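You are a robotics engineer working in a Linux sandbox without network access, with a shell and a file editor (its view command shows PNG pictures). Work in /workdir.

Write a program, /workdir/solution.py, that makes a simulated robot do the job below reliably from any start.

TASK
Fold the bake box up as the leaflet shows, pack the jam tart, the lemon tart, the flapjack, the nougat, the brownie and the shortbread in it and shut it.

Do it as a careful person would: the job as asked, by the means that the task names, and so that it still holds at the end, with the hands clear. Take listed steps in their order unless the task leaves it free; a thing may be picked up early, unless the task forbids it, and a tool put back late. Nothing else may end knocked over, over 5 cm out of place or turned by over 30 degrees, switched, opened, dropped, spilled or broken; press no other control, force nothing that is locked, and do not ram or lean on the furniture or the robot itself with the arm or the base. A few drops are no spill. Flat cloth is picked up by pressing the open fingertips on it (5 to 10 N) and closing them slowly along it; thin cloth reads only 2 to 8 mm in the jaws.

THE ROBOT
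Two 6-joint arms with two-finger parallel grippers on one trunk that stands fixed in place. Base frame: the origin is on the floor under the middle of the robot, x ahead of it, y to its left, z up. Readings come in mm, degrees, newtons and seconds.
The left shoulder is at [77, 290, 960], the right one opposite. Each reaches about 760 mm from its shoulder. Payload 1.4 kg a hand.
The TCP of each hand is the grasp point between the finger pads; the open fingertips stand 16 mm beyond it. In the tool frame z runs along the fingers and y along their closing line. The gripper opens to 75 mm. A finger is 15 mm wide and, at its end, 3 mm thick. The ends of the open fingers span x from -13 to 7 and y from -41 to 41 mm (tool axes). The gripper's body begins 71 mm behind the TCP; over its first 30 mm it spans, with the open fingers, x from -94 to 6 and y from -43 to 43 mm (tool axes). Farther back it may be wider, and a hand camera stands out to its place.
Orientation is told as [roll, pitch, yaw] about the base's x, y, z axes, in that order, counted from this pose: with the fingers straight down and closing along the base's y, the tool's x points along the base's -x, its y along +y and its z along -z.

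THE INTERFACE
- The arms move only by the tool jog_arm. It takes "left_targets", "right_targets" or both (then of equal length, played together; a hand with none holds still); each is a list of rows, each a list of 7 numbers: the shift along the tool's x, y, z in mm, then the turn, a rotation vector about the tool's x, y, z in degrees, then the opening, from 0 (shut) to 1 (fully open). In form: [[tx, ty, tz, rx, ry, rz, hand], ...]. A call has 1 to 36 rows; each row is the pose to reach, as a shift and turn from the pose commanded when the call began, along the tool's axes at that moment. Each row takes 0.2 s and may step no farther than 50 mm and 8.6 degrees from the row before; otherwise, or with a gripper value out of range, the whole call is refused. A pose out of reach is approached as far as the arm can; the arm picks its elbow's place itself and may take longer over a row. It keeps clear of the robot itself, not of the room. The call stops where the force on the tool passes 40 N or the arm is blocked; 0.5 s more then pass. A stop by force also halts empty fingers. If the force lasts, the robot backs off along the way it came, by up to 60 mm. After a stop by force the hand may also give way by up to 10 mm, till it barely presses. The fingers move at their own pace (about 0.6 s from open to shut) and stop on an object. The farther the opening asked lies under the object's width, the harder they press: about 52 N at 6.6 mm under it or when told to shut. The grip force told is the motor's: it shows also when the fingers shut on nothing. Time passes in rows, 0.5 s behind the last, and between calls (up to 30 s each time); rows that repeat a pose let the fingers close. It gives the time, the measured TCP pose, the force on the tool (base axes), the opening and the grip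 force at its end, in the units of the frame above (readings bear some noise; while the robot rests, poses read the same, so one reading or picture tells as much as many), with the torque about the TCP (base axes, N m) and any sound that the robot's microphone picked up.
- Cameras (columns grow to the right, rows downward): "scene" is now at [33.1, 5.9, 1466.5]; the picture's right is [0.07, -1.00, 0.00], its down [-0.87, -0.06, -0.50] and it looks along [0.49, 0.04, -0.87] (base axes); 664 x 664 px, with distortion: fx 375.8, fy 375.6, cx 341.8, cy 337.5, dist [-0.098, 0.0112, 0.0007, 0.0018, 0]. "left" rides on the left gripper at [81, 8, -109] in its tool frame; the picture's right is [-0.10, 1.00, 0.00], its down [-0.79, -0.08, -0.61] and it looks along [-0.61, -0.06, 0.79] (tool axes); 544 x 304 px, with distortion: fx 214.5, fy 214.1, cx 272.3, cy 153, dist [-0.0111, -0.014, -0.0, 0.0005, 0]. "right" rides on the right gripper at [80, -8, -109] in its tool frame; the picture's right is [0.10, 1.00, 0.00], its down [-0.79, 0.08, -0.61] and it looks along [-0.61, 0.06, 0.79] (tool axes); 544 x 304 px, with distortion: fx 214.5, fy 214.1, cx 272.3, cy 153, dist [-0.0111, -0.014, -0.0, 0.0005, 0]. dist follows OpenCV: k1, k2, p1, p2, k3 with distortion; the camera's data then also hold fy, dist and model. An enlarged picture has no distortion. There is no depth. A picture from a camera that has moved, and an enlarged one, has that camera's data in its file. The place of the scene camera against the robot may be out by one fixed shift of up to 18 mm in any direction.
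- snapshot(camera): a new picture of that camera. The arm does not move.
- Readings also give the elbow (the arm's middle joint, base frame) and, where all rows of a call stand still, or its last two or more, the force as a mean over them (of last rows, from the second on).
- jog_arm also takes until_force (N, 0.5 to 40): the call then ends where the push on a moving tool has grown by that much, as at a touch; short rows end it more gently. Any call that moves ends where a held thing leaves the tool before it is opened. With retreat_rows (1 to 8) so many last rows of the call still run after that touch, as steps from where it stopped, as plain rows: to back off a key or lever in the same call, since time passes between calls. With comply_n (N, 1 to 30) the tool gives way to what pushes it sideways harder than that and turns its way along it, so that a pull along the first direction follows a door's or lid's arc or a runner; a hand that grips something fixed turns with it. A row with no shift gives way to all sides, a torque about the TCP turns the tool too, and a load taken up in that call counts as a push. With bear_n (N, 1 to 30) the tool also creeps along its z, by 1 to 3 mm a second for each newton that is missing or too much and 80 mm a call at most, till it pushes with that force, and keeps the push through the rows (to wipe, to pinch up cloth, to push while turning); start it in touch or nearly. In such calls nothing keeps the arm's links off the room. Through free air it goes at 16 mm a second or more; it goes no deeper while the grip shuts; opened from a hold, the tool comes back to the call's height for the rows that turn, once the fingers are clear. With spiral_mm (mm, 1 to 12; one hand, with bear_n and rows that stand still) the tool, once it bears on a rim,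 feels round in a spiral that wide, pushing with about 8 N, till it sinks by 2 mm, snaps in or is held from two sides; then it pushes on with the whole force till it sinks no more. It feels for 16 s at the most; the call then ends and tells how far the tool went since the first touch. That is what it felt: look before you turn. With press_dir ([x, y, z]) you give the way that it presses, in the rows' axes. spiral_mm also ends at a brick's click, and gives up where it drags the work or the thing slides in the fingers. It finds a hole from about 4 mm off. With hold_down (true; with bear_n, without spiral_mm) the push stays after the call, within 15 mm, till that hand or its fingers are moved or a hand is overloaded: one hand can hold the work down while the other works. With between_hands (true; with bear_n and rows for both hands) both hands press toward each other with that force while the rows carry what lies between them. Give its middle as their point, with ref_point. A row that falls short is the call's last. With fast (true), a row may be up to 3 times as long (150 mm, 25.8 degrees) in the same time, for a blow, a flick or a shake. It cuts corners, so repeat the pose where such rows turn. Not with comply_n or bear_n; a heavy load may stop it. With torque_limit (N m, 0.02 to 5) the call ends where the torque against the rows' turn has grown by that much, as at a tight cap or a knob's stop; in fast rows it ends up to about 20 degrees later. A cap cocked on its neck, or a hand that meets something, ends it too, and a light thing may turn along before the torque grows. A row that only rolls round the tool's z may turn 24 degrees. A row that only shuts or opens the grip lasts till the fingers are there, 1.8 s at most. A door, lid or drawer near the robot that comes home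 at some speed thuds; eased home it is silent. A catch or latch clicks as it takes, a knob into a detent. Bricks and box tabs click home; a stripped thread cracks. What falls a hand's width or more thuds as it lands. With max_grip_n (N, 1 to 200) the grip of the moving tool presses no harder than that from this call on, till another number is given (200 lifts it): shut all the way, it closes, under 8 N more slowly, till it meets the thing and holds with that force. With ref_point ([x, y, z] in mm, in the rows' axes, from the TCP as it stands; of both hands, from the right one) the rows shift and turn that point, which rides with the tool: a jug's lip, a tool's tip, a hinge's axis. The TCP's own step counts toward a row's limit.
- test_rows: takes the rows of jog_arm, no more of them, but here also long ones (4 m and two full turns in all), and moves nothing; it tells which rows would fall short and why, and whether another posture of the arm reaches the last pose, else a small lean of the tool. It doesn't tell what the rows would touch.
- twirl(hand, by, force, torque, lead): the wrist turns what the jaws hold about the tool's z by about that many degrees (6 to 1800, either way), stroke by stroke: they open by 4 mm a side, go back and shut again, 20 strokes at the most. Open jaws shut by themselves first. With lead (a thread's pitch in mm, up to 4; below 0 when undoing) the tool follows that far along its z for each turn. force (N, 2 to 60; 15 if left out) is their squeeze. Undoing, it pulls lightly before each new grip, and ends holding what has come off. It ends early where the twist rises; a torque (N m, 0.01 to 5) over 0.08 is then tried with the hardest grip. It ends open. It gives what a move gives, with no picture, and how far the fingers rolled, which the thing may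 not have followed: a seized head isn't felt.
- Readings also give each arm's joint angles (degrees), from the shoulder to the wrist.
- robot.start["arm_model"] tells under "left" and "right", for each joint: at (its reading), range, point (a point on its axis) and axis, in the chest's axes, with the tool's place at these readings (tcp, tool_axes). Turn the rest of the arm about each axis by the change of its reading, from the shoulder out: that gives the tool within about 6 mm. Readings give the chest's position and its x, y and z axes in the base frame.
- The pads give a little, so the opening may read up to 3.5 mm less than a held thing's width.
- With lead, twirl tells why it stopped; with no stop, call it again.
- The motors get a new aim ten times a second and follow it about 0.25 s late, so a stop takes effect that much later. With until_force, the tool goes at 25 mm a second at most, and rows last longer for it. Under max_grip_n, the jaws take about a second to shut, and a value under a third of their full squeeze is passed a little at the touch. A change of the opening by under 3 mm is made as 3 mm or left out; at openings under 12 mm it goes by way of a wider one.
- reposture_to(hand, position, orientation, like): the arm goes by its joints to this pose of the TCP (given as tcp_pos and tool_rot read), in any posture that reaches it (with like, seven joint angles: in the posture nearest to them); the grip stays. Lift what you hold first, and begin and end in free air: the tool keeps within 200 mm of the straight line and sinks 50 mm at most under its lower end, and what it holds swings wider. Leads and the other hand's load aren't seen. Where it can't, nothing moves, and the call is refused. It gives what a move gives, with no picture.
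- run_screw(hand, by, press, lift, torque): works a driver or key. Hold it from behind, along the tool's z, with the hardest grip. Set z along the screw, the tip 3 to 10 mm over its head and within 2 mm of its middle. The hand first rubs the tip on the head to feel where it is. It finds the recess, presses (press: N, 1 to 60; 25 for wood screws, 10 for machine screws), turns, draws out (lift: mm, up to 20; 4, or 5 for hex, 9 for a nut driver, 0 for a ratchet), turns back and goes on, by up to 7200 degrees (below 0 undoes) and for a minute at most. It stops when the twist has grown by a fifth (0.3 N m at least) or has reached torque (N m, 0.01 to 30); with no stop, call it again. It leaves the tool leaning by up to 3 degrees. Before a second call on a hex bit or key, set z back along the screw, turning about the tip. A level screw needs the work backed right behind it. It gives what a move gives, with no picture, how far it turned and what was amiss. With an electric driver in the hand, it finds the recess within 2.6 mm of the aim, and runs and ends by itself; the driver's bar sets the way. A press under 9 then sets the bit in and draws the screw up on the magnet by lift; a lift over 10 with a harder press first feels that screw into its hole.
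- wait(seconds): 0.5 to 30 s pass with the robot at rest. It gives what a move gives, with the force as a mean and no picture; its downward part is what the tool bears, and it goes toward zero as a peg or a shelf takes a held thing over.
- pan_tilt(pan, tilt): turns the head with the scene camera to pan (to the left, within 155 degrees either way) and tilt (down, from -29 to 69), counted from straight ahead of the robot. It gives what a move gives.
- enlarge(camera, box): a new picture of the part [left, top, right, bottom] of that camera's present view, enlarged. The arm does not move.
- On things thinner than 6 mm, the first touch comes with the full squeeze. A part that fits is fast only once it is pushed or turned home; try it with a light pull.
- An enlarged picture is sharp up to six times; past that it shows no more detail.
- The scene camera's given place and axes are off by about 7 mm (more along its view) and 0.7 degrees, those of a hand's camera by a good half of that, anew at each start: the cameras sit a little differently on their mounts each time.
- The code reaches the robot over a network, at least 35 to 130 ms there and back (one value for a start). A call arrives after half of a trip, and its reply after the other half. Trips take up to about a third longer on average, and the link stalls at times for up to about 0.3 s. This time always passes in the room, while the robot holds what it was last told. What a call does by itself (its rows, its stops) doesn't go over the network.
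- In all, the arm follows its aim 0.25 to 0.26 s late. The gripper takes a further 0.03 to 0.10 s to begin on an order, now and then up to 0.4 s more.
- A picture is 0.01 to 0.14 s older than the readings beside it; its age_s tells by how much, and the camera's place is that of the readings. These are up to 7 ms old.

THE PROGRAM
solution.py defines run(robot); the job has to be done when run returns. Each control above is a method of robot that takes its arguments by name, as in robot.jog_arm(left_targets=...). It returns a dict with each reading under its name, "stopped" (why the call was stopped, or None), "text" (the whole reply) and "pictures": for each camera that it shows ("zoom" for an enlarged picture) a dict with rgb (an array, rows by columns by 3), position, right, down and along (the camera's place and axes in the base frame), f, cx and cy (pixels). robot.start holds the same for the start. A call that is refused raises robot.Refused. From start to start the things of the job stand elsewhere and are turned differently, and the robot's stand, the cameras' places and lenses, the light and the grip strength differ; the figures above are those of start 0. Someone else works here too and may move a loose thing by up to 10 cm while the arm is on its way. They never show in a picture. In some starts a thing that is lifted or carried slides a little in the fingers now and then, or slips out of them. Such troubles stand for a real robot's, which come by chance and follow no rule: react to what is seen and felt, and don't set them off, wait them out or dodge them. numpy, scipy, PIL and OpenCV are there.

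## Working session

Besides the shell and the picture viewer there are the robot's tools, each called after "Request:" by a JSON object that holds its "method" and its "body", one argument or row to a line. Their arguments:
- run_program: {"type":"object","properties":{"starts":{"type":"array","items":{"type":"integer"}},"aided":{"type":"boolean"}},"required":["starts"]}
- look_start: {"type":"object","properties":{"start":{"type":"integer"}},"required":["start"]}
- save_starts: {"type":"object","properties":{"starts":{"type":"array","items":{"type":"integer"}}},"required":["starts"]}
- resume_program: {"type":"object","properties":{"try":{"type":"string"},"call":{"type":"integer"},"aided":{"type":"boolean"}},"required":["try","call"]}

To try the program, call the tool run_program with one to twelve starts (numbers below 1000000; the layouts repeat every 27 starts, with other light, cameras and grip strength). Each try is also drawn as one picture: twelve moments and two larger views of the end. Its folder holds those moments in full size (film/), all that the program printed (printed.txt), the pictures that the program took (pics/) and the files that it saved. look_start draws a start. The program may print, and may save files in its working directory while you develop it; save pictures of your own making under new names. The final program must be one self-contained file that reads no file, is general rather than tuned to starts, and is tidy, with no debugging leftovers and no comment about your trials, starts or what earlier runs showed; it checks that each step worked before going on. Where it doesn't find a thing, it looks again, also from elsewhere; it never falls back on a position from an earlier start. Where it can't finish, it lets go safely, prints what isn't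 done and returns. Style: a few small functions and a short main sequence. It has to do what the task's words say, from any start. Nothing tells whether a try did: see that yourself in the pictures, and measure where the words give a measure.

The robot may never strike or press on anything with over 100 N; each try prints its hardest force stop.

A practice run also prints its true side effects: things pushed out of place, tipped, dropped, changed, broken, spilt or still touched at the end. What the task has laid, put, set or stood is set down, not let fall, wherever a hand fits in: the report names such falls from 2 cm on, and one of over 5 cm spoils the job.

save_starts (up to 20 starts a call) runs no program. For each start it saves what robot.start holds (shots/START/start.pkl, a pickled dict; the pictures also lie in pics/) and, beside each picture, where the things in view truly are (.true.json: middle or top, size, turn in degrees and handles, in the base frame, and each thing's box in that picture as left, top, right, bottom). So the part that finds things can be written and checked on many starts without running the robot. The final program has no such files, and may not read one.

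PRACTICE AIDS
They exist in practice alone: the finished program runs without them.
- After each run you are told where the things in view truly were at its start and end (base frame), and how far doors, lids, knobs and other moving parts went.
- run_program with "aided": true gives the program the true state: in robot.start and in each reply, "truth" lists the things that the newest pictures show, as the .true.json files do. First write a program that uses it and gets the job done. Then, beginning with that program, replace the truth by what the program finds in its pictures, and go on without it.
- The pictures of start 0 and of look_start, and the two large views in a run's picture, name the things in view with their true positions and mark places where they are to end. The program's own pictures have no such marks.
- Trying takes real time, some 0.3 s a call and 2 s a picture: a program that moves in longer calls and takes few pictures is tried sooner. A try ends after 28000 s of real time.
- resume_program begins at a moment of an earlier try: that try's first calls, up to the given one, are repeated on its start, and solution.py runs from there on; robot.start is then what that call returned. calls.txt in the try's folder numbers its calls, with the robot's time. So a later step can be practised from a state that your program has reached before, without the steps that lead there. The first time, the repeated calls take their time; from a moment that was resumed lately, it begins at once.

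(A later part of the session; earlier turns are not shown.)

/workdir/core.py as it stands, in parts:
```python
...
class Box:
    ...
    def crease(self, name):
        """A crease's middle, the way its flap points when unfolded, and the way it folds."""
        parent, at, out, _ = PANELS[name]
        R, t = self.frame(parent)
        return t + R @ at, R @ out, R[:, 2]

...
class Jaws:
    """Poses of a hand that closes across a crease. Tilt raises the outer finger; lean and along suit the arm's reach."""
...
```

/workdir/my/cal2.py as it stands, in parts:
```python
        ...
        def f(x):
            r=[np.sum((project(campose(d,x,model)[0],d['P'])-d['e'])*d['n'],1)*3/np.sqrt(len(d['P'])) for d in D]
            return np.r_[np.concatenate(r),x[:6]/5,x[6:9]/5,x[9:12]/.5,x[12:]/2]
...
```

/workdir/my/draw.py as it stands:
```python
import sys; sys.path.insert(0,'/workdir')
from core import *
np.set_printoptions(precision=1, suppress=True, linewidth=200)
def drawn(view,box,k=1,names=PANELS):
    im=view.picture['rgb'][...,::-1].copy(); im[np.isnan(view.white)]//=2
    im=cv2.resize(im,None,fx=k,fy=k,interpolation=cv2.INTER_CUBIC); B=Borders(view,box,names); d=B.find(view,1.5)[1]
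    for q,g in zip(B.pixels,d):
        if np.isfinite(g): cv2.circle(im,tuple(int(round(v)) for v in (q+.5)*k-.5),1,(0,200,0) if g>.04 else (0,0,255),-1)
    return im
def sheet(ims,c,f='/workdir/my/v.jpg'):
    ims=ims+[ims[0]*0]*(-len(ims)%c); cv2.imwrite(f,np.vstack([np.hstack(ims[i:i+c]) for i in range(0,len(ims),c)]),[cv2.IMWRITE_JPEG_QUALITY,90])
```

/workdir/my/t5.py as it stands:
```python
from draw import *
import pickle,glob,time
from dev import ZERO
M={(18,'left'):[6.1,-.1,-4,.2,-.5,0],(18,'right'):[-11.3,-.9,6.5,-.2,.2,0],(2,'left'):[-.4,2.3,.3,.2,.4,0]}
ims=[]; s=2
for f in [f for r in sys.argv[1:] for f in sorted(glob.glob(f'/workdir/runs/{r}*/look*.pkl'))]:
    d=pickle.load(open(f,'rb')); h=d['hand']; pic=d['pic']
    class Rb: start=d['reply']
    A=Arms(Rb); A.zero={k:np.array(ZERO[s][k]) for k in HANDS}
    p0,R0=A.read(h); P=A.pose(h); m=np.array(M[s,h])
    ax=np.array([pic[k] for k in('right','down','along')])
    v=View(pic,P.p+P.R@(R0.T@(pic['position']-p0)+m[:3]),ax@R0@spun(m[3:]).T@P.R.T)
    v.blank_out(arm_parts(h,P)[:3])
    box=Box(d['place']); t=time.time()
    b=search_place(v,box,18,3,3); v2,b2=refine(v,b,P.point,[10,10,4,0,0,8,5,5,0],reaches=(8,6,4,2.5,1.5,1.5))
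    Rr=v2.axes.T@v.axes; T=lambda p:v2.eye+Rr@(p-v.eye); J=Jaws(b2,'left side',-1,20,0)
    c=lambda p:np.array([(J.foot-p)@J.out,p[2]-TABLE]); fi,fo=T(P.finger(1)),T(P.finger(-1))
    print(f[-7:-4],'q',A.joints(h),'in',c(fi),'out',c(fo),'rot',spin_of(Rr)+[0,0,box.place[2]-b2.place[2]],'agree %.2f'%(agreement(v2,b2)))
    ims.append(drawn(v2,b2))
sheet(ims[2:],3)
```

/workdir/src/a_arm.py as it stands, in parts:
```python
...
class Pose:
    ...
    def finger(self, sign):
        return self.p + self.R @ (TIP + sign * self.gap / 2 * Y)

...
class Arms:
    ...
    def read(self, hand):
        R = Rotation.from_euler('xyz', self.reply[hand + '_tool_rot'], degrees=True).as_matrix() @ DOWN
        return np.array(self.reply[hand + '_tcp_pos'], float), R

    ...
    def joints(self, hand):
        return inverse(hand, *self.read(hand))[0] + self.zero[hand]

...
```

```bash
cd /workdir/my; python - <<'E'
s=open('t5.py').read()
s=s.replace("h=d['hand']; pic=d['pic']","h=d['hand']; pic=d['pic']; s=int(f.split('start')[1].split('/')[0])\n    if not h: continue")
s=s.replace("J=Jaws(b2,'left side',-1,20,0)","nm=min(('left side','right side'),key=lambda n:np.linalg.norm(box.crease(n)[0]-P.point)); J=Jaws(b2,nm,1,0,0); sg=np.sign(P.R[:,1]@J.out)").replace("T(P.finger(1)),T(P.finger(-1))","T(P.finger(-sg)),T(P.finger(sg))").replace("'q',A.joints(h)","s,'q',A.joints(h).astype(int),'read',c(P.finger(-sg))[1:],c(P.finger(sg))[1:]").replace("sheet(ims[2:],3)","sheet(ims,4)")
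open('t5.py','w').write(s)
E
python t5.py 036; cd ..; python my/cal2.py
```

```text
001 18 q [-30  52  80  48   2 -31] read [2.7] [-0.6] in [25.9  2.9] out [-49.   -0.8] rot [0.4 1.2 0.3] agree 0.98
002 18 q [-30  52  80  48   2 -31] read [1.5] [-1.7] in [24.9  3.3] out [-49.8  -0.4] rot [0.3 1.2 0.3] agree 0.98
003 18 q [-30  53  80  48   1 -31] read [-0.3] [-3.1] in [25.1  2.6] out [-49.6  -0.5] rot [0.2 1.2 0.3] agree 0.98
004 18 q [-30  53  80  47   1 -31] read [-1.7] [-4.7] in [24.9  2.3] out [-49.8  -1. ] rot [0.2 1.  0.3] agree 0.98
001 2 q [-24  15 147   5 -14  56] read [3.6] [0.5] in [22.2  1.1] out [-52.5  -0.8] rot [-0.1  0.9 -0.2] agree 0.89
002 2 q [-24  15 147   5 -14  56] read [3.4] [0.7] in [22.4  1.1] out [-52.4  -0.7] rot [-0.1  0.7 -0.4] agree 0.91
003 2 q [-24  15 147   5 -15  57] read [2.1] [-0.3] in [22.3  0.8] out [-52.4  -1.3] rot [-0.2  0.2 -0.5] agree 0.89
004 2 q [-24  15 147   5 -15  57] read [-0.1] [-1.9] in [21.5  0.2] out [-53.3  -2.2] rot [-0.4 -0.5 -0.4] agree 0.92
005 2 q [-16  58  69  53  -1  66] read [2.4] [-0.4] in [18.6  7.5] out [-56.5   3.8] rot [-0.7  0.6 -0.2] agree 0.97
006 2 q [-16  59  69  53  -1  66] read [-5.5] [-9.5] in [21.1  0.7] out [-53.9  -4. ] rot [-0.6  0.4  0.2] agree 0.92
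007 2 q [-16  59  70  53  -1  66] read [-8.3] [-12.] in [21.  -1.3] out [-53.6  -5.7] rot [-0.5  0.5  0. ] agree 0.91
008 2 q [-16  59  69  52  -1  66] read [-11.] [-14.7] in [ 18.7 -13.7] out [-55.7 -16.4] rot [-3.  -1.2 -0.1] agree 0.49
18 l 13     dq [-0.6  0.7 -0.6  0.7  0.8  4.7] mount [ 6.1 -0.1 -4. ] [ 0.2 -0.5  0. ] rms tip [1.9 2.2 0.9] rot [0.4 0.7 0.3]  
18 r 14     dq [ 0.7 -0.9  1.7 -2.5 -0.7  0.5] mount [-11.3  -0.9   6.5] [-0.2  0.2  0. ] rms tip [3.2 1.6 1.8] rot [0.5 0.8 0.3]  
2 l 10     dq [-0.   2.2 -1.3  1.9  2.   0.1] mount [-0.4  2.3  0.3] [ 0.2  0.4 -0. ] rms tip [2.5 2.9 2.9] rot [0.7 0.9 0.2]  
2 r 13     dq [-0.8  1.5 -0.8  0.7  1.7  0.4] mount [-1.9 -0.9 -2.7] [-0.2 -0.3  0. ] rms tip [2.1 2.1 2.2] rot [0.8 1.2 0.2]  
45 l 13     dq [-0.6  0.5 -0.6  0.7  0.8  4.3] mount [ 2.8  2.1 -2.6] [ 0.3 -0.  -0. ] rms tip [1.8 2.5 0.9] rot [0.5 0.7 0.3]  
45 r 14     dq [ 0.8 -0.9  1.6 -2.3 -0.8  0.2] mount [ 0.4 -0.5  1.4] [-0.2 -0.6  0. ] rms tip [3.2 1.5 2.2] rot [0.5 0.9 0.3]  
```

```bash
cd /workdir; ls; ls src my; wc -l src/*.py dev.py; cat mk.sh; cat src/a_arm.py
```

```text
__pycache__
core.py
dev.py
lib.py
mk.sh
mont.py
my
pics
runs
shots
solution.py
src
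start0
vis.py
my:
cal.pkl
cal1.py
cal2.py
cal3.py
draw.py
exp_fold.py
f2.py
f3.py
feas.py
kin.py
m0.jpg
m1.jpg
m2.jpg
ov.py
rect.png
rect.py
src_v1
t1.py
t2.py
t3.py
t4.py
t5.py
tips.py
top.py
v.jpg
v1.jpg

src:
a_arm.py
b_box.py
c_see.py
d_plan.py
e_fold.py
h_job.py
  265 src/a_arm.py
   88 src/b_box.py
  164 src/c_see.py
  118 src/d_plan.py
  141 src/e_fold.py
   57 src/h_job.py
   43 dev.py
  876 total
#!/bin/bash
cd /workdir; cat src/[a-y]_*.py > core.py
import copy
import itertools

import cv2
import numpy as np
from scipy.ndimage import gaussian_filter, map_coordinates
from scipy.optimize import least_squares
from scipy.spatial import ConvexHull
from scipy.spatial.distance import cdist
from scipy.spatial.transform import Rotation

# Lengths are in mm, angles in degrees, forces in newtons.
HANDS = ('left', 'right')
SHOULDER = {'left': np.array([60, 300, 960.0]), 'right': np.array([60, -300, 960.0])}
LIMITS = np.array([[-140, -88, 14, -88, -88, -118], [140, 118, 175, 88, 88, 118]])
STIFFNESS = np.array([80, 80, 80, 10, 10, 10]) * 1000.0
FRICTION = np.array([0.17, 0.45, 0.4, 0.3, 0.27, 0.25])
DOWN = np.diag([-1.0, 1.0, -1.0])
X, Y, UP = np.eye(3)
TIP = np.array([-2, 0, 15.5])
TABLE, CARD = 740.0, 2.8


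class Trouble(Exception):
    """The job cannot go on."""


def other(hand):
    return HANDS[hand == 'left']


def unit(v):
    return v / np.linalg.norm(v, axis=-1, keepdims=True)


def turn(axis, angle):
    """The rotation matrices about an axis, for one angle or an array of them."""
    x, y, z = axis
    K = np.array([[0, -z, y], [z, 0, -x], [-y, x, 0]]) / np.sqrt(x * x + y * y + z * z)
    a = np.radians(angle)[..., None, None]
    return np.eye(3) + np.sin(a) * K + (1 - np.cos(a)) * (K @ K)


def spun(vector):
    return Rotation.from_rotvec(vector, degrees=True).as_matrix()


def spin_of(R):
    return Rotation.from_matrix(R).as_rotvec(degrees=True)


def polar(a, b, angle):
    return a * np.cos(np.radians(angle)) + b * np.sin(np.radians(angle))


def aim(azimuth, tilt, roll):
    """The fingers point down, lean by tilt toward azimuth, and are rolled about themselves."""
    return turn(UP, azimuth) @ turn(-Y, tilt) @ turn(UP, roll) @ DOWN


def chain(hand, q):
    """The joints' places and axes, the TCP and the tool's axes at these joint angles."""
    p, R, points, axes = SHOULDER[hand], np.eye(3), [], []
    for axis, angle, link in zip((UP, Y, Y, Y, UP, X), q - [0, 0, 90, 0, 0, 0],
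                                 ((20, 0, 0), (0, 0, 264), (245, 0, 60), (74, 0, 0), (0, 0, 0), (166.3, 0, -44))):
        points.append(p)
        axes.append(R @ axis)
        R = R @ turn(axis, angle)
        p = p + R @ link
    return np.array(points), np.array(axes), p, R @ turn(Y, 90)


def forward(hand, q):
    return chain(hand, q)[2:]


def inverse(hand, p, R):
    """The joint angles of tool poses, and how many degrees each pose keeps from the nearest limit."""
    w = p - 166.3 * R[..., 2] - 44 * R[..., 0] - SHOULDER[hand]
    azimuth = np.degrees(np.arctan2(w[..., 1], w[..., 0]))
    R = turn(UP, -azimuth) @ R
    yaw = np.degrees(np.arcsin(np.clip(R[..., 1, 2], -1, 1)))
    pitch = np.arctan2(-R[..., 0, 2], -R[..., 2, 2]) + np.pi / 2
    r, h = np.hypot(w[..., 0], w[..., 1]) - 20 - 74 * np.cos(pitch), w[..., 2] + 74 * np.sin(pitch)
    d, a, b = np.hypot(r, h), 264.0, 252.2
    shoulder = 90 - np.degrees(np.arctan2(h, r) + np.arccos(np.clip((a * a + d * d - b * b) / (2 * a * d), -1, 1)))
    elbow = 193.76 - np.degrees(np.arccos(np.clip((a * a + b * b - d * d) / (2 * a * b), -1, 1)))
    pitch = np.degrees(pitch)
    M = np.swapaxes(turn(Y, pitch) @ turn(UP, yaw) @ turn(Y, 90), -1, -2) @ R
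    roll = np.degrees(np.arctan2(M[..., 1, 0], M[..., 0, 0]))
    q = np.stack([azimuth, shoulder, elbow, pitch - shoulder - elbow + 90, yaw, roll], -1)
    return q, np.minimum(np.minimum(q - LIMITS[0], LIMITS[1] - q).min(-1), a + b - d)


class Pose:
    """A hand's true pose and opening, with the force that it is to exert at a point."""

    def __init__(self, point, R, gap, force=(0, 0, 0), tool_point=TIP):
        self.point, self.R, self.gap, self.force = np.array(point, float), R, gap, np.array(force, float)
        self.p = self.point - R @ tool_point

    def shifted(self, by, gap=None):
        return Pose(self.p + self.R @ TIP + by, self.R, self.gap if gap is None else gap)

    def finger(self, sign):
        return self.p + self.R @ (TIP + sign * self.gap / 2 * Y)

    def hull(self):
        """Points all over the hand and its camera."""
        return (HAND + self.gap / 2 * np.outer(FINGER_SIDE, Y)) @ self.R.T + self.p


def hand_shape():
    """Points on the shut hand in the tool's axes, and the way each goes as it opens."""
    points = []
    for z, x0, thick in ((15.5, -8, 3.5), (5, -15, 5), (-5, -22, 7), (-17, -31, 10), (-30, -42, 14), (-42, -52, 19), (-55, -68, 25)):
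        points += [(x, s * y, z, s) for x in np.linspace(x0, 5, 2 - x0 // 20) for s in (-1, 1) for y in (0, thick)]
    points += [(x, y, z, 0) for x in np.linspace(-94, 6, 5) for y in np.linspace(-55, 55, 5) for z in (-72, -100)]
    points += [(-44 + 32 * np.cos(a), 32 * np.sin(a), z, 0) for a in np.arange(6) * np.pi / 3 for z in (-130, -160, -190)]
    points += [(88 + x, y, -118 + z, 0) for x in (-17, 17) for y in (-22, 22) for z in (-17, 17)]
    points += [(x, 0, -149 + 0.3 * x, 0) for x in (10, 40)]
    return np.array(points)[:, :3], np.array(points)[:, 3]


HAND, FINGER_SIDE = hand_shape()
CORNERS = np.array([*itertools.product((-94, 6), (-55, 55), (-72, -100)), *itertools.product([105], (-22, 22), (-101, -135)), TIP])


def arm_balls(hand, poses):
    """Balls (x, y, z, radius) that cover the arm and its hand in these poses."""
    balls = []
    for pose in poses:
        joints = chain(hand, inverse(hand, pose.p, pose.R)[0])[0]
        line = np.vstack([np.linspace(joints[1], joints[2], 5), np.linspace(joints[2], joints[3], 6), joints[4]])
        balls += [np.c_[line, np.full(len(line), 60)], np.c_[pose.hull(), np.full(len(HAND), 3)]]
    return np.vstack(balls)


def arm_parts(hand, pose):
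    """Groups of points whose outlines cover the arm in a picture."""
    hull, joints = pose.hull(), chain(hand, inverse(hand, pose.p, pose.R)[0])[0]
    ball = 62 * np.vstack([np.eye(3), -np.eye(3), unit(np.array(list(itertools.product((-1, 1), repeat=3))))])
    links = [np.vstack([a + ball, b + ball]) for a, b in zip(joints[1:4], joints[2:5])]
    return [hull[FINGER_SIDE == 1], hull[FINGER_SIDE == -1], hull[(FINGER_SIDE == 0) & (HAND[:, 0] < 8)], hull[HAND[:, 0] > 8]] + links


def clearance(a, b):
    return (cdist(a[:, :3], b[:, :3]) - a[:, 3:] - b[:, 3]).min()


def leeway(hand, p, R):
    """How far tool poses keep from the joints' limits and from the board that the arms stand on."""
    x, z = (R[..., k, :] @ CORNERS.T + p[..., k, None] for k in (0, 2))
    return np.minimum(inverse(hand, p, R)[1], 0.8 * np.maximum(x - 182, z - 888).min(-1))


def reach(hand, poses):
    return leeway(hand, np.array([x.p for x in poses]), np.array([x.R for x in poses])).min()


class Arms:
    """Moves the hands by true poses: it allows for the joints' zero errors and for their give under load."""

    def __init__(self, robot):
        self.robot, self.reply = robot, robot.start
        self.zero = {h: np.zeros(6) for h in HANDS}
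        self.lose_track()

    def lose_track(self):
        """At the start and after a stop, only the readings tell what the arms were last told."""
        self.told = {h: (*self.read(h), self.gap(h)) for h in HANDS}
        self.trail = {h: self.joints(h) for h in HANDS}
        self.unsure = set(HANDS)

    def read(self, hand):
        R = Rotation.from_euler('xyz', self.reply[hand + '_tool_rot'], degrees=True).as_matrix() @ DOWN
        return np.array(self.reply[hand + '_tcp_pos'], float), R

    def gap(self, hand):
        return self.reply[hand + '_finger_gap']

    def joints(self, hand):
        return inverse(hand, *self.read(hand))[0] + self.zero[hand]

    def pose(self, hand):
        p, R = forward(hand, self.joints(hand))
        return Pose(p + R @ TIP, R, self.gap(hand))

    def command(self, hand, pose):
        q = inverse(hand, pose.p, pose.R)[0]
        points, axes = chain(hand, q)[:2]
        give = np.degrees(np.cross(axes, pose.point - points) @ pose.force / STIFFNESS)
        self.trail[hand] = np.clip(self.trail[hand], q - FRICTION, q + FRICTION)
        return (*forward(hand, 2 * q - self.trail[hand] + give - self.zero[hand]), pose.gap)

    def move(self, hand, way, step=30.0, **options):
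        """Goes through these poses, by at most step mm in a row."""
        rows, (p0, R0, g0) = [], self.told[hand]
        for p1, R1, g1 in (self.command(hand, pose) for pose in way):
            spin = spin_of(R0.T @ R1)
            low = min(p0[2], p1[2]) < TABLE + 70
            n = int(max(np.linalg.norm(p1 - p0) / min(step, 14 if low else 45), np.linalg.norm(spin) / min(8, step))) + 1
            rows += [(p0 + t * (p1 - p0), R0 @ spun(t * spin), g0 + t * (g1 - g0)) for t in np.arange(1, n + 1) / n]
            p0, R0, g0 = p1, R1, g1
        for part in np.array_split(np.arange(len(rows)), (len(rows) + 35) // 36):
            p0, R0, _ = self.told[hand]
            targets = [[*map(float, R0.T @ (p - p0)), *map(float, spin_of(R0.T @ R)), float(np.clip(g / 75, 0, 1))]
                       for p, R, g in (rows[i] for i in part)]
            due = self.reply['time_s'] + 0.2 * len(part)
            self.reply = self.robot.jog_arm(**{hand + '_targets': targets}, **options)
            if self.reply['stopped'] or self.reply['time_s'] < due:
                self.lose_track()
                note('STOP ' + ' '.join(l for l in self.reply['text'].split('\n') if 'row' in l or 'reach' in l)[:400], hand)
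                raise Trouble(f"the {hand} arm was stopped: {self.reply['stopped'] or 'its way is out of reach'}")
            self.told[hand] = rows[part[-1]]

    def way_to(self, hand, goal, height=130):
        """The poses that lead up, across by the joints, and down to the goal."""
        def above(pose):
            high = pose.shifted(max(0, TABLE + height - pose.point[2]) * UP)
            home = unit((SHOULDER[hand] - high.p) * [1, 1, 0])
            for _ in range(15):
                if inverse(hand, high.p, high.R)[1] < 4 and np.linalg.norm(high.p - SHOULDER[hand]) > 400:
                    high = high.shifted(10 * home)
            return high
        here = self.pose(hand)
        here.gap = self.told[hand][2]
        a, b = above(here), above(goal)
        qa, qb = inverse(hand, a.p, a.R)[0], inverse(hand, b.p, b.R)[0]
        way = [here.shifted(min(60, a.p[2] - here.p[2]) * UP), a]
        for t in np.linspace(0, 1, int(np.abs(qa - qb).max() / 7) + 2)[1:]:
            p, R = forward(hand, qa + t * (qb - qa))
            tip = p + R @ TIP
            way.append(Pose(tip + max(0, min(a.point[2], b.point[2]) - tip[2]) * UP, R, goal.gap))
        return way + [goal.shifted(min(60, b.p[2] - goal.p[2]) * UP), goal]

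    def travel(self, hand, goal, height=130):
        """Goes to the goal over the top of things, and slowly where it is low."""
        way, idle = self.way_to(hand, goal, height), arm_balls(other(hand), [self.pose(other(hand))])
        room = [clearance(arm_balls(hand, [pose]), idle) for pose in way]
        if min(room) < min(12, room[0] - 3):
            raise Trouble(f'the other arm is in the way of the {hand} one')
        self.move(hand, way, 45)
        self.goal = goal

    def park(self, *hands):
        for hand in hands:
            if np.linalg.norm(self.pose(hand).p - PARKED[hand].p) > 30:
                self.travel(hand, PARKED[hand])
            if hand in self.unsure:
                self.anchor(hand)

    def anchor(self, hand):
        """Rows count from the pose last commanded, which only an absolute move makes known."""
        p, R = self.told[hand][:2]
        self.reply = self.robot.reposture_to(hand=hand, position=p.tolist(), like=list(self.reply[hand + '_joint angles']),
                                             orientation=Rotation.from_matrix(R @ DOWN).as_euler('xyz', degrees=True).tolist())
        self.unsure.discard(hand)

    def wait(self, seconds):
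        self.reply = self.robot.wait(seconds=seconds)


PARKED = {'left': Pose([230, 470, 975], aim(20, 0, 0), 75), 'right': Pose([230, -400, 975], aim(-15, 0, 0), 75)}
```

```bash
cd /workdir; cat src/b_box.py src/c_see.py
```

```text
def mirrored(points):
    return points + [(-u, v) for u, v in points[::-1]]


def die_line():
    """The panels of the flat blank (u to its right, v toward its lid): parent, point on the crease, way out, outline."""
    panels = {
        'base': (None, (0, 0), (0, 0), mirrored([(91.5, -76.5), (91.5, 76.5)])),
        'front wall': ('base', (0, -76.5), (0, -1), mirrored([(91.5, -123.7), (91.5, -76.5)])),
        'wall top': ('front wall', (0, -123.7), (0, -1), mirrored([(87.5, -130.4), (87.5, -123.7)])),
        'inner wall': ('wall top', (0, -130.4), (0, -1),
                       mirrored([(32, -174.3), (35, -177.5), (64, -177.5), (67, -174.3), (85, -174.3), (87.5, -130.4)])),
        'back wall': ('base', (0, 76.5), (0, 1), mirrored([(91.5, 76.5), (91.5, 123.7)])),
        'lid': ('back wall', (0, 123.7), (0, 1), mirrored([(88, 123.7), (88, 267)])),
        'lid flap': ('lid', (0, 267), (0, 1), mirrored([(81, 267), (72, 305)]))}
    for side, s in (('left', -1), ('right', 1)):
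        for name, parent, at, out, outline in (
                ('side', 'base', (91.5, 0), (1, 0), [(91.5, -73.3), (138.7, -73.3), (138.7, 73.3), (91.5, 73.3)]),
                ('front ear', side + ' side', (115.7, -73.3), (0, -1),
                 [(94.5, -132), (126, -132), (137, -111), (137, -73.3), (94.5, -73.3)]),
                ('back ear', side + ' side', (115.7, 73.3), (0, 1),
                 [(94.5, 73.3), (137, 73.3), (137, 107), (127, 126.5), (94.5, 126.5)]),
                ('lid wing', 'lid', (88, 195), (1, 0),
                 [(88, 128), (95, 130), (103, 135), (115, 151), (126, 172), (126, 245), (88, 260)])):
            panels[side + ' ' + name] = (parent, (s * at[0], at[1]), (s * out[0], out[1]), [(s * u, v) for u, v in outline[::s]])
    return {name: (parent, np.array([*at, 0.0]), np.array([*out, 0.0]), np.array(outline, float))
            for name, (parent, at, out, outline) in panels.items()}


PANELS = die_line()


class Box:
    """The blank's place (x, y, yaw) on the table and the angle of each crease."""

    def __init__(self, place, angles=None):
        self.place = np.array(place, float)
        self.angles = {name: 0.0 for name in PANELS} | (angles or {})

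    def but(self, angles=None, place=None):
        return Box(self.place if place is None else place, self.angles | (angles or {}))

    def frame(self, name):
        parent, at, out, _ = PANELS[name]
        if parent is None:
            return turn(UP, self.place[2]), np.array([*self.place[:2], TABLE + CARD / 2])
        R, t = self.frame(parent)
        fold = turn((out[1], -out[0], 0), self.angles[name])
        return R @ fold, t + R @ (at - fold @ at)

    def at(self, u, v, height=0.0):
        """The point so high over the table at these coordinates of the base."""
        R, t = self.frame('base')
        return t + R @ [u, v, height - CARD / 2]

    def crease(self, name):
        """A crease's middle, the way its flap points when unfolded, and the way it folds."""
        parent, at, out, _ = PANELS[name]
        R, t = self.frame(parent)
        return t + R @ at, R @ out, R[:, 2]

    def bend(self, name):
        """A flap's angle; the two creases of the wall top count as one."""
        return self.angles[name] + (self.angles['inner wall'] if name == 'wall top' else 0)

    def balls(self, without=()):
        """Small balls along all edges that stand up from the table."""
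        points = [[0, 0, 0]]
        for name in PANELS.keys() - set(without):
            R, t = self.frame(name)
            points += [p for p in rim(name, 10) @ R.T + t if p[2] > TABLE + 10]
        return np.c_[points, np.full(len(points), 1.5)]

    def footprint(self, names=PANELS):
        """Points along the panels' edges."""
        return np.vstack([rim(name, 40) @ self.frame(name)[0].T + self.frame(name)[1] for name in names])


def rim(name, step):
    corners = np.c_[PANELS[name][3], np.zeros(len(PANELS[name][3]))]
    return np.vstack([np.linspace(a, b, 1 + int(np.linalg.norm(a - b) / step), endpoint=False)
                      for a, b in zip(corners, np.roll(corners, 1, 0))])


def family(name):
    """A panel and all that hangs on it."""
    return [name] + [n for child in PANELS if PANELS[child][0] == name for n in family(child)]


def edge_table():
    """Points along the panels' edges and slots: their panel, place and way out, and whether the card is cut there."""
    rows = []
    slots = [np.array([(u, -66.7), (u + 35, -66.7), (u + 35, -71.6), (u, -71.6)]) for u in (-68, 33)]
    for index, outline in [(i, panel[3]) for i, panel in enumerate(PANELS.values())] + [(0, slot) for slot in slots]:
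        for a, b in zip(outline, np.roll(outline, -1, 0)):
            count, out = int(np.linalg.norm(b - a) / 6), unit(np.array([b[1] - a[1], a[0] - b[0]]))
            for point in a + np.outer((np.arange(count) + 0.5) / max(count, 1), b - a):
                beyond = [i for i, panel in enumerate(PANELS.values())
                          if cv2.pointPolygonTest(panel[3].astype('f4'), point + out, False) > 0]
                rows.append((index, (*point, 0), (*out, 0), beyond in ([], [index]), beyond == [index]))
    return [np.array(column) for column in zip(*rows)]


EDGE_PANEL, EDGE_POINT, EDGE_OUT, EDGE_CUT, EDGE_SLOT = edge_table()
CONVEX = [ConvexHull(panel[3]).equations for panel in PANELS.values()]


def edges(box):
    """The edge points of the box, their ways out and their panels' normals."""
    R, t = (np.array(x)[EDGE_PANEL] for x in zip(*map(box.frame, PANELS)))
    return (R @ EDGE_POINT[..., None])[..., 0] + t, (R @ EDGE_OUT[..., None])[..., 0], R[..., 2]


def first_hit(box, eye, points):
    """How far along the ray to each point the box is met: 1 at the point, infinite where it is missed."""
    nearest = np.full(len(points), np.inf)
    for name, sides in zip(PANELS, CONVEX):
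        R, t = box.frame(name)
        start, rays = (eye - t) @ R, (points - eye) @ R
        far = -start[2] / np.where(rays[:, 2] == 0, 1e-9, rays[:, 2])
        inside = ((start + far[:, None] * rays)[:, :2] @ sides[:, :2].T + sides[:, 2]).max(1) < 0.3
        nearest = np.where(inside & (far > 0), np.minimum(nearest, far), nearest)
    return nearest


class View:
    """A picture and its camera's true place. white is high on card and low on wood and cut edges."""

    def __init__(self, picture, eye, axes):
        self.picture, self.eye, self.axes = picture, eye, axes
        self.rgb = gaussian_filter(picture['rgb'].astype('f4'), (0.7, 0.7, 0))
        self.white = (self.rgb[..., 2] + 4) / (self.rgb[..., 0] + 35)

    def moved(self, by, pivot):
        """This view with its camera shifted by by[:3] and turned by by[3:] about the pivot."""
        view, R = copy.copy(self), spun(by[3:])
        view.eye, view.axes = pivot + by[:3] + R @ (self.eye - pivot), self.axes @ R.T
        return view

    def depth(self, points):
        return (points - self.eye) @ self.axes[2]

    def project(self, points):
        x, y, z = np.moveaxis((points - self.eye) @ self.axes.T, -1, 0)
        x, y = np.clip([x, y] / np.maximum(z, 1), -1.7, 1.7)
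        k1, k2, p1, p2, _ = self.picture.get('dist', np.zeros(5))
        r2, f = x * x + y * y, self.picture['f']
        k = 1 + k1 * r2 + k2 * r2 * r2
        x, y = x * k + 2 * p1 * x * y + p2 * (r2 + 2 * x * x), y * k + p1 * (r2 + 2 * y * y) + 2 * p2 * x * y
        return np.stack([x * f + self.picture['cx'], y * self.picture.get('fy', f) + self.picture['cy']], -1)

    def sample(self, pixels, image=None):
        return map_coordinates(self.white if image is None else image, np.moveaxis(pixels[..., ::-1], -1, 0), order=1, cval=np.nan)

    def blank_out(self, groups):
        """Leaves out what these groups of points cover."""
        mask = np.zeros(self.white.shape, 'u1')
        for points in groups:
            if np.sum(self.depth(points) > 25) > 2:
                cv2.fillConvexPoly(mask, cv2.convexHull(self.project(points[self.depth(points) > 25]).astype('i4')), 1)
        self.white = np.where(cv2.dilate(mask, np.ones((11, 11))) > 0, np.nan, self.white)


class Borders:
    """The places where a view should show white card ending, at a cut edge or against the table."""

    def __init__(self, view, box, names=PANELS, outline_only=False):
        points, outs, normals = edges(box)
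        wanted = np.isin(EDGE_PANEL, [list(PANELS).index(name) for name in names])
        index = np.tile(np.nonzero(wanted & (view.depth(points) > 40) & (outline_only <= ~EDGE_SLOT))[0], 2)
        face = np.repeat([CARD / 2, -CARD / 2], len(index) // 2)
        points, outs, normals = points[index] + face[:, None] * normals[index], outs[index], normals[index]
        far = np.linalg.norm(points - view.eye, axis=1)[:, None]
        rays, pixel = (points - view.eye) / far, far / view.picture['f']
        runs = np.cross(outs, normals)
        across = unit(np.cross(rays, runs))
        across *= np.sign(np.sum(across * (outs * -np.sum(rays * normals, 1)[:, None] + normals * np.sum(rays * outs, 1)[:, None]), 1)
                          * face)[:, None]
        cut = EDGE_CUT[index] & (-np.sum(rays * outs, 1) * CARD > 1.2 * pixel[:, 0]) & (not outline_only)
        facing = np.sum(rays * normals, 1) * face < 0
        inner, here, outer = (first_hit(box, view.eye, points + k * across) for k in (-3, 0, 4))
        keep = np.isfinite(inner) & (np.minimum(inner, here) > 1 - 14 / far[:, 0])
        keep &= np.where(EDGE_SLOT[index], face > 0, cut | (facing & np.isinf(outer)))
        self.index, self.face, self.points = index[keep], face[keep], points[keep]
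        self.pixels = view.project(self.points)
        along = unit(view.project(self.points + runs[keep]) - self.pixels + 1e-9)[:, ::-1] * [1, -1]
        self.normals = along * np.sign(np.sum(along * (view.project(self.points + across[keep]) - self.pixels), 1))[:, None]

    def at(self, box):
        points, _, normals = edges(box)
        return points[self.index] + self.face[:, None] * normals[self.index]

    def find(self, view, reach):
        """How far off the clearest drop in whiteness lies, in pixels, and how clear it is; nan where hidden."""
        steps = np.arange(-reach - 1.5, reach + 1.6, 0.5)
        profile = view.sample(self.pixels[:, None] + steps[:, None] * self.normals[:, None])
        drops, steps = profile[:, :-4] - profile[:, 4:], steps[2:-2]
        best = np.nan_to_num(drops * np.exp(-0.5 * (steps / (reach + 1)) ** 2))[:, 1:-1].argmax(1) + 1
        a, b, c = (drops[np.arange(len(best)), best + k] for k in (-1, 0, 1))
        return steps[best] + 0.25 * np.clip((a - c) / np.minimum(a - 2 * b + c, -1e-6), -2, 2), b + 0 * profile.sum(1)

    def evidence(self, view, reach=1.5):
        """For each border point in sight, from 1 where the picture shows it to -0.6 where it does not."""
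        drops = self.find(view, reach)[1]
        return np.clip(drops[np.isfinite(drops)] / 0.05 - 0.8, -0.6, 1)


def search_place(view, box, span, turn_span, step, names=PANELS):
    """The place near the box's own at which its outline fits the view best."""
    borders = Borders(view, box, names, outline_only=True)
    points, outs = borders.points[::2] - box.at(0, 0), edges(box)[1][borders.index[::2]]
    offsets = np.arange(-span, span + 0.1, step)
    shifts = np.array(list(itertools.product(offsets, offsets, [0])))
    best = (-np.inf, box.place)
    for yaw in np.arange(-turn_span, turn_span + 0.1, step / 2.5):
        R = turn(UP, yaw)
        inner, outer = (view.sample(view.project((points + k * outs) @ R.T + box.at(0, 0) + shifts[:, None])) for k in (-step, step))
        scores = np.nansum(np.clip(inner - outer, -0.15, 0.15), 1) - 2e-3 * (np.linalg.norm(shifts, axis=1) + abs(yaw))
        best = max(best, (scores.max(), box.place + shifts[scores.argmax()] + yaw * UP), key=lambda b: b[0])
    return box.but(place=best[1])


def search_angle(view, box, options):
    """Of these options for some creases' angles, the one that fits the view best."""
    names = family(next(iter(options[0])))
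    return box.but(max(options, key=lambda angles: Borders(view, box.but(angles), names).evidence(view).sum()))


def refine(view, box, pivot, slack, loose=(), names=PANELS, reaches=(6, 4, 2.5, 1.5)):
    """Fits the box's place, the loose creases and, within its slack, the camera's pose to the borders in the view."""
    def state(x):
        return view.moved(x[3:9], pivot), box.but({n: box.angles[n] + a for n, a in zip(loose, x[9:])}, box.place + x[:3])
    spread = np.r_[slack, [5] * len(loose)] + 1e-3
    x = np.zeros(len(spread))
    for reach in reaches:
        borders = Borders(*state(x), names)
        offsets, drops = borders.find(state(x)[0], reach)
        good = drops > 0.04

        def misfit(x):
            camera, model = state(x)
            errors = np.sum((camera.project(borders.at(model)) - borders.pixels) * borders.normals, 1) - offsets
            return np.r_[np.arcsinh(errors[good] * 3 / reach) * reach / 6, x / spread]
        x = least_squares(misfit, x, x_scale=spread, max_nfev=5).x
    return state(x)


def agreement(view, box, names=PANELS):
    """The share of the borders in sight that the view confirms; 0 when too few are in sight."""
    evidence = Borders(view, box, names).evidence(view)
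    return np.mean(evidence > 0) if len(evidence) > 25 else 0.0
```

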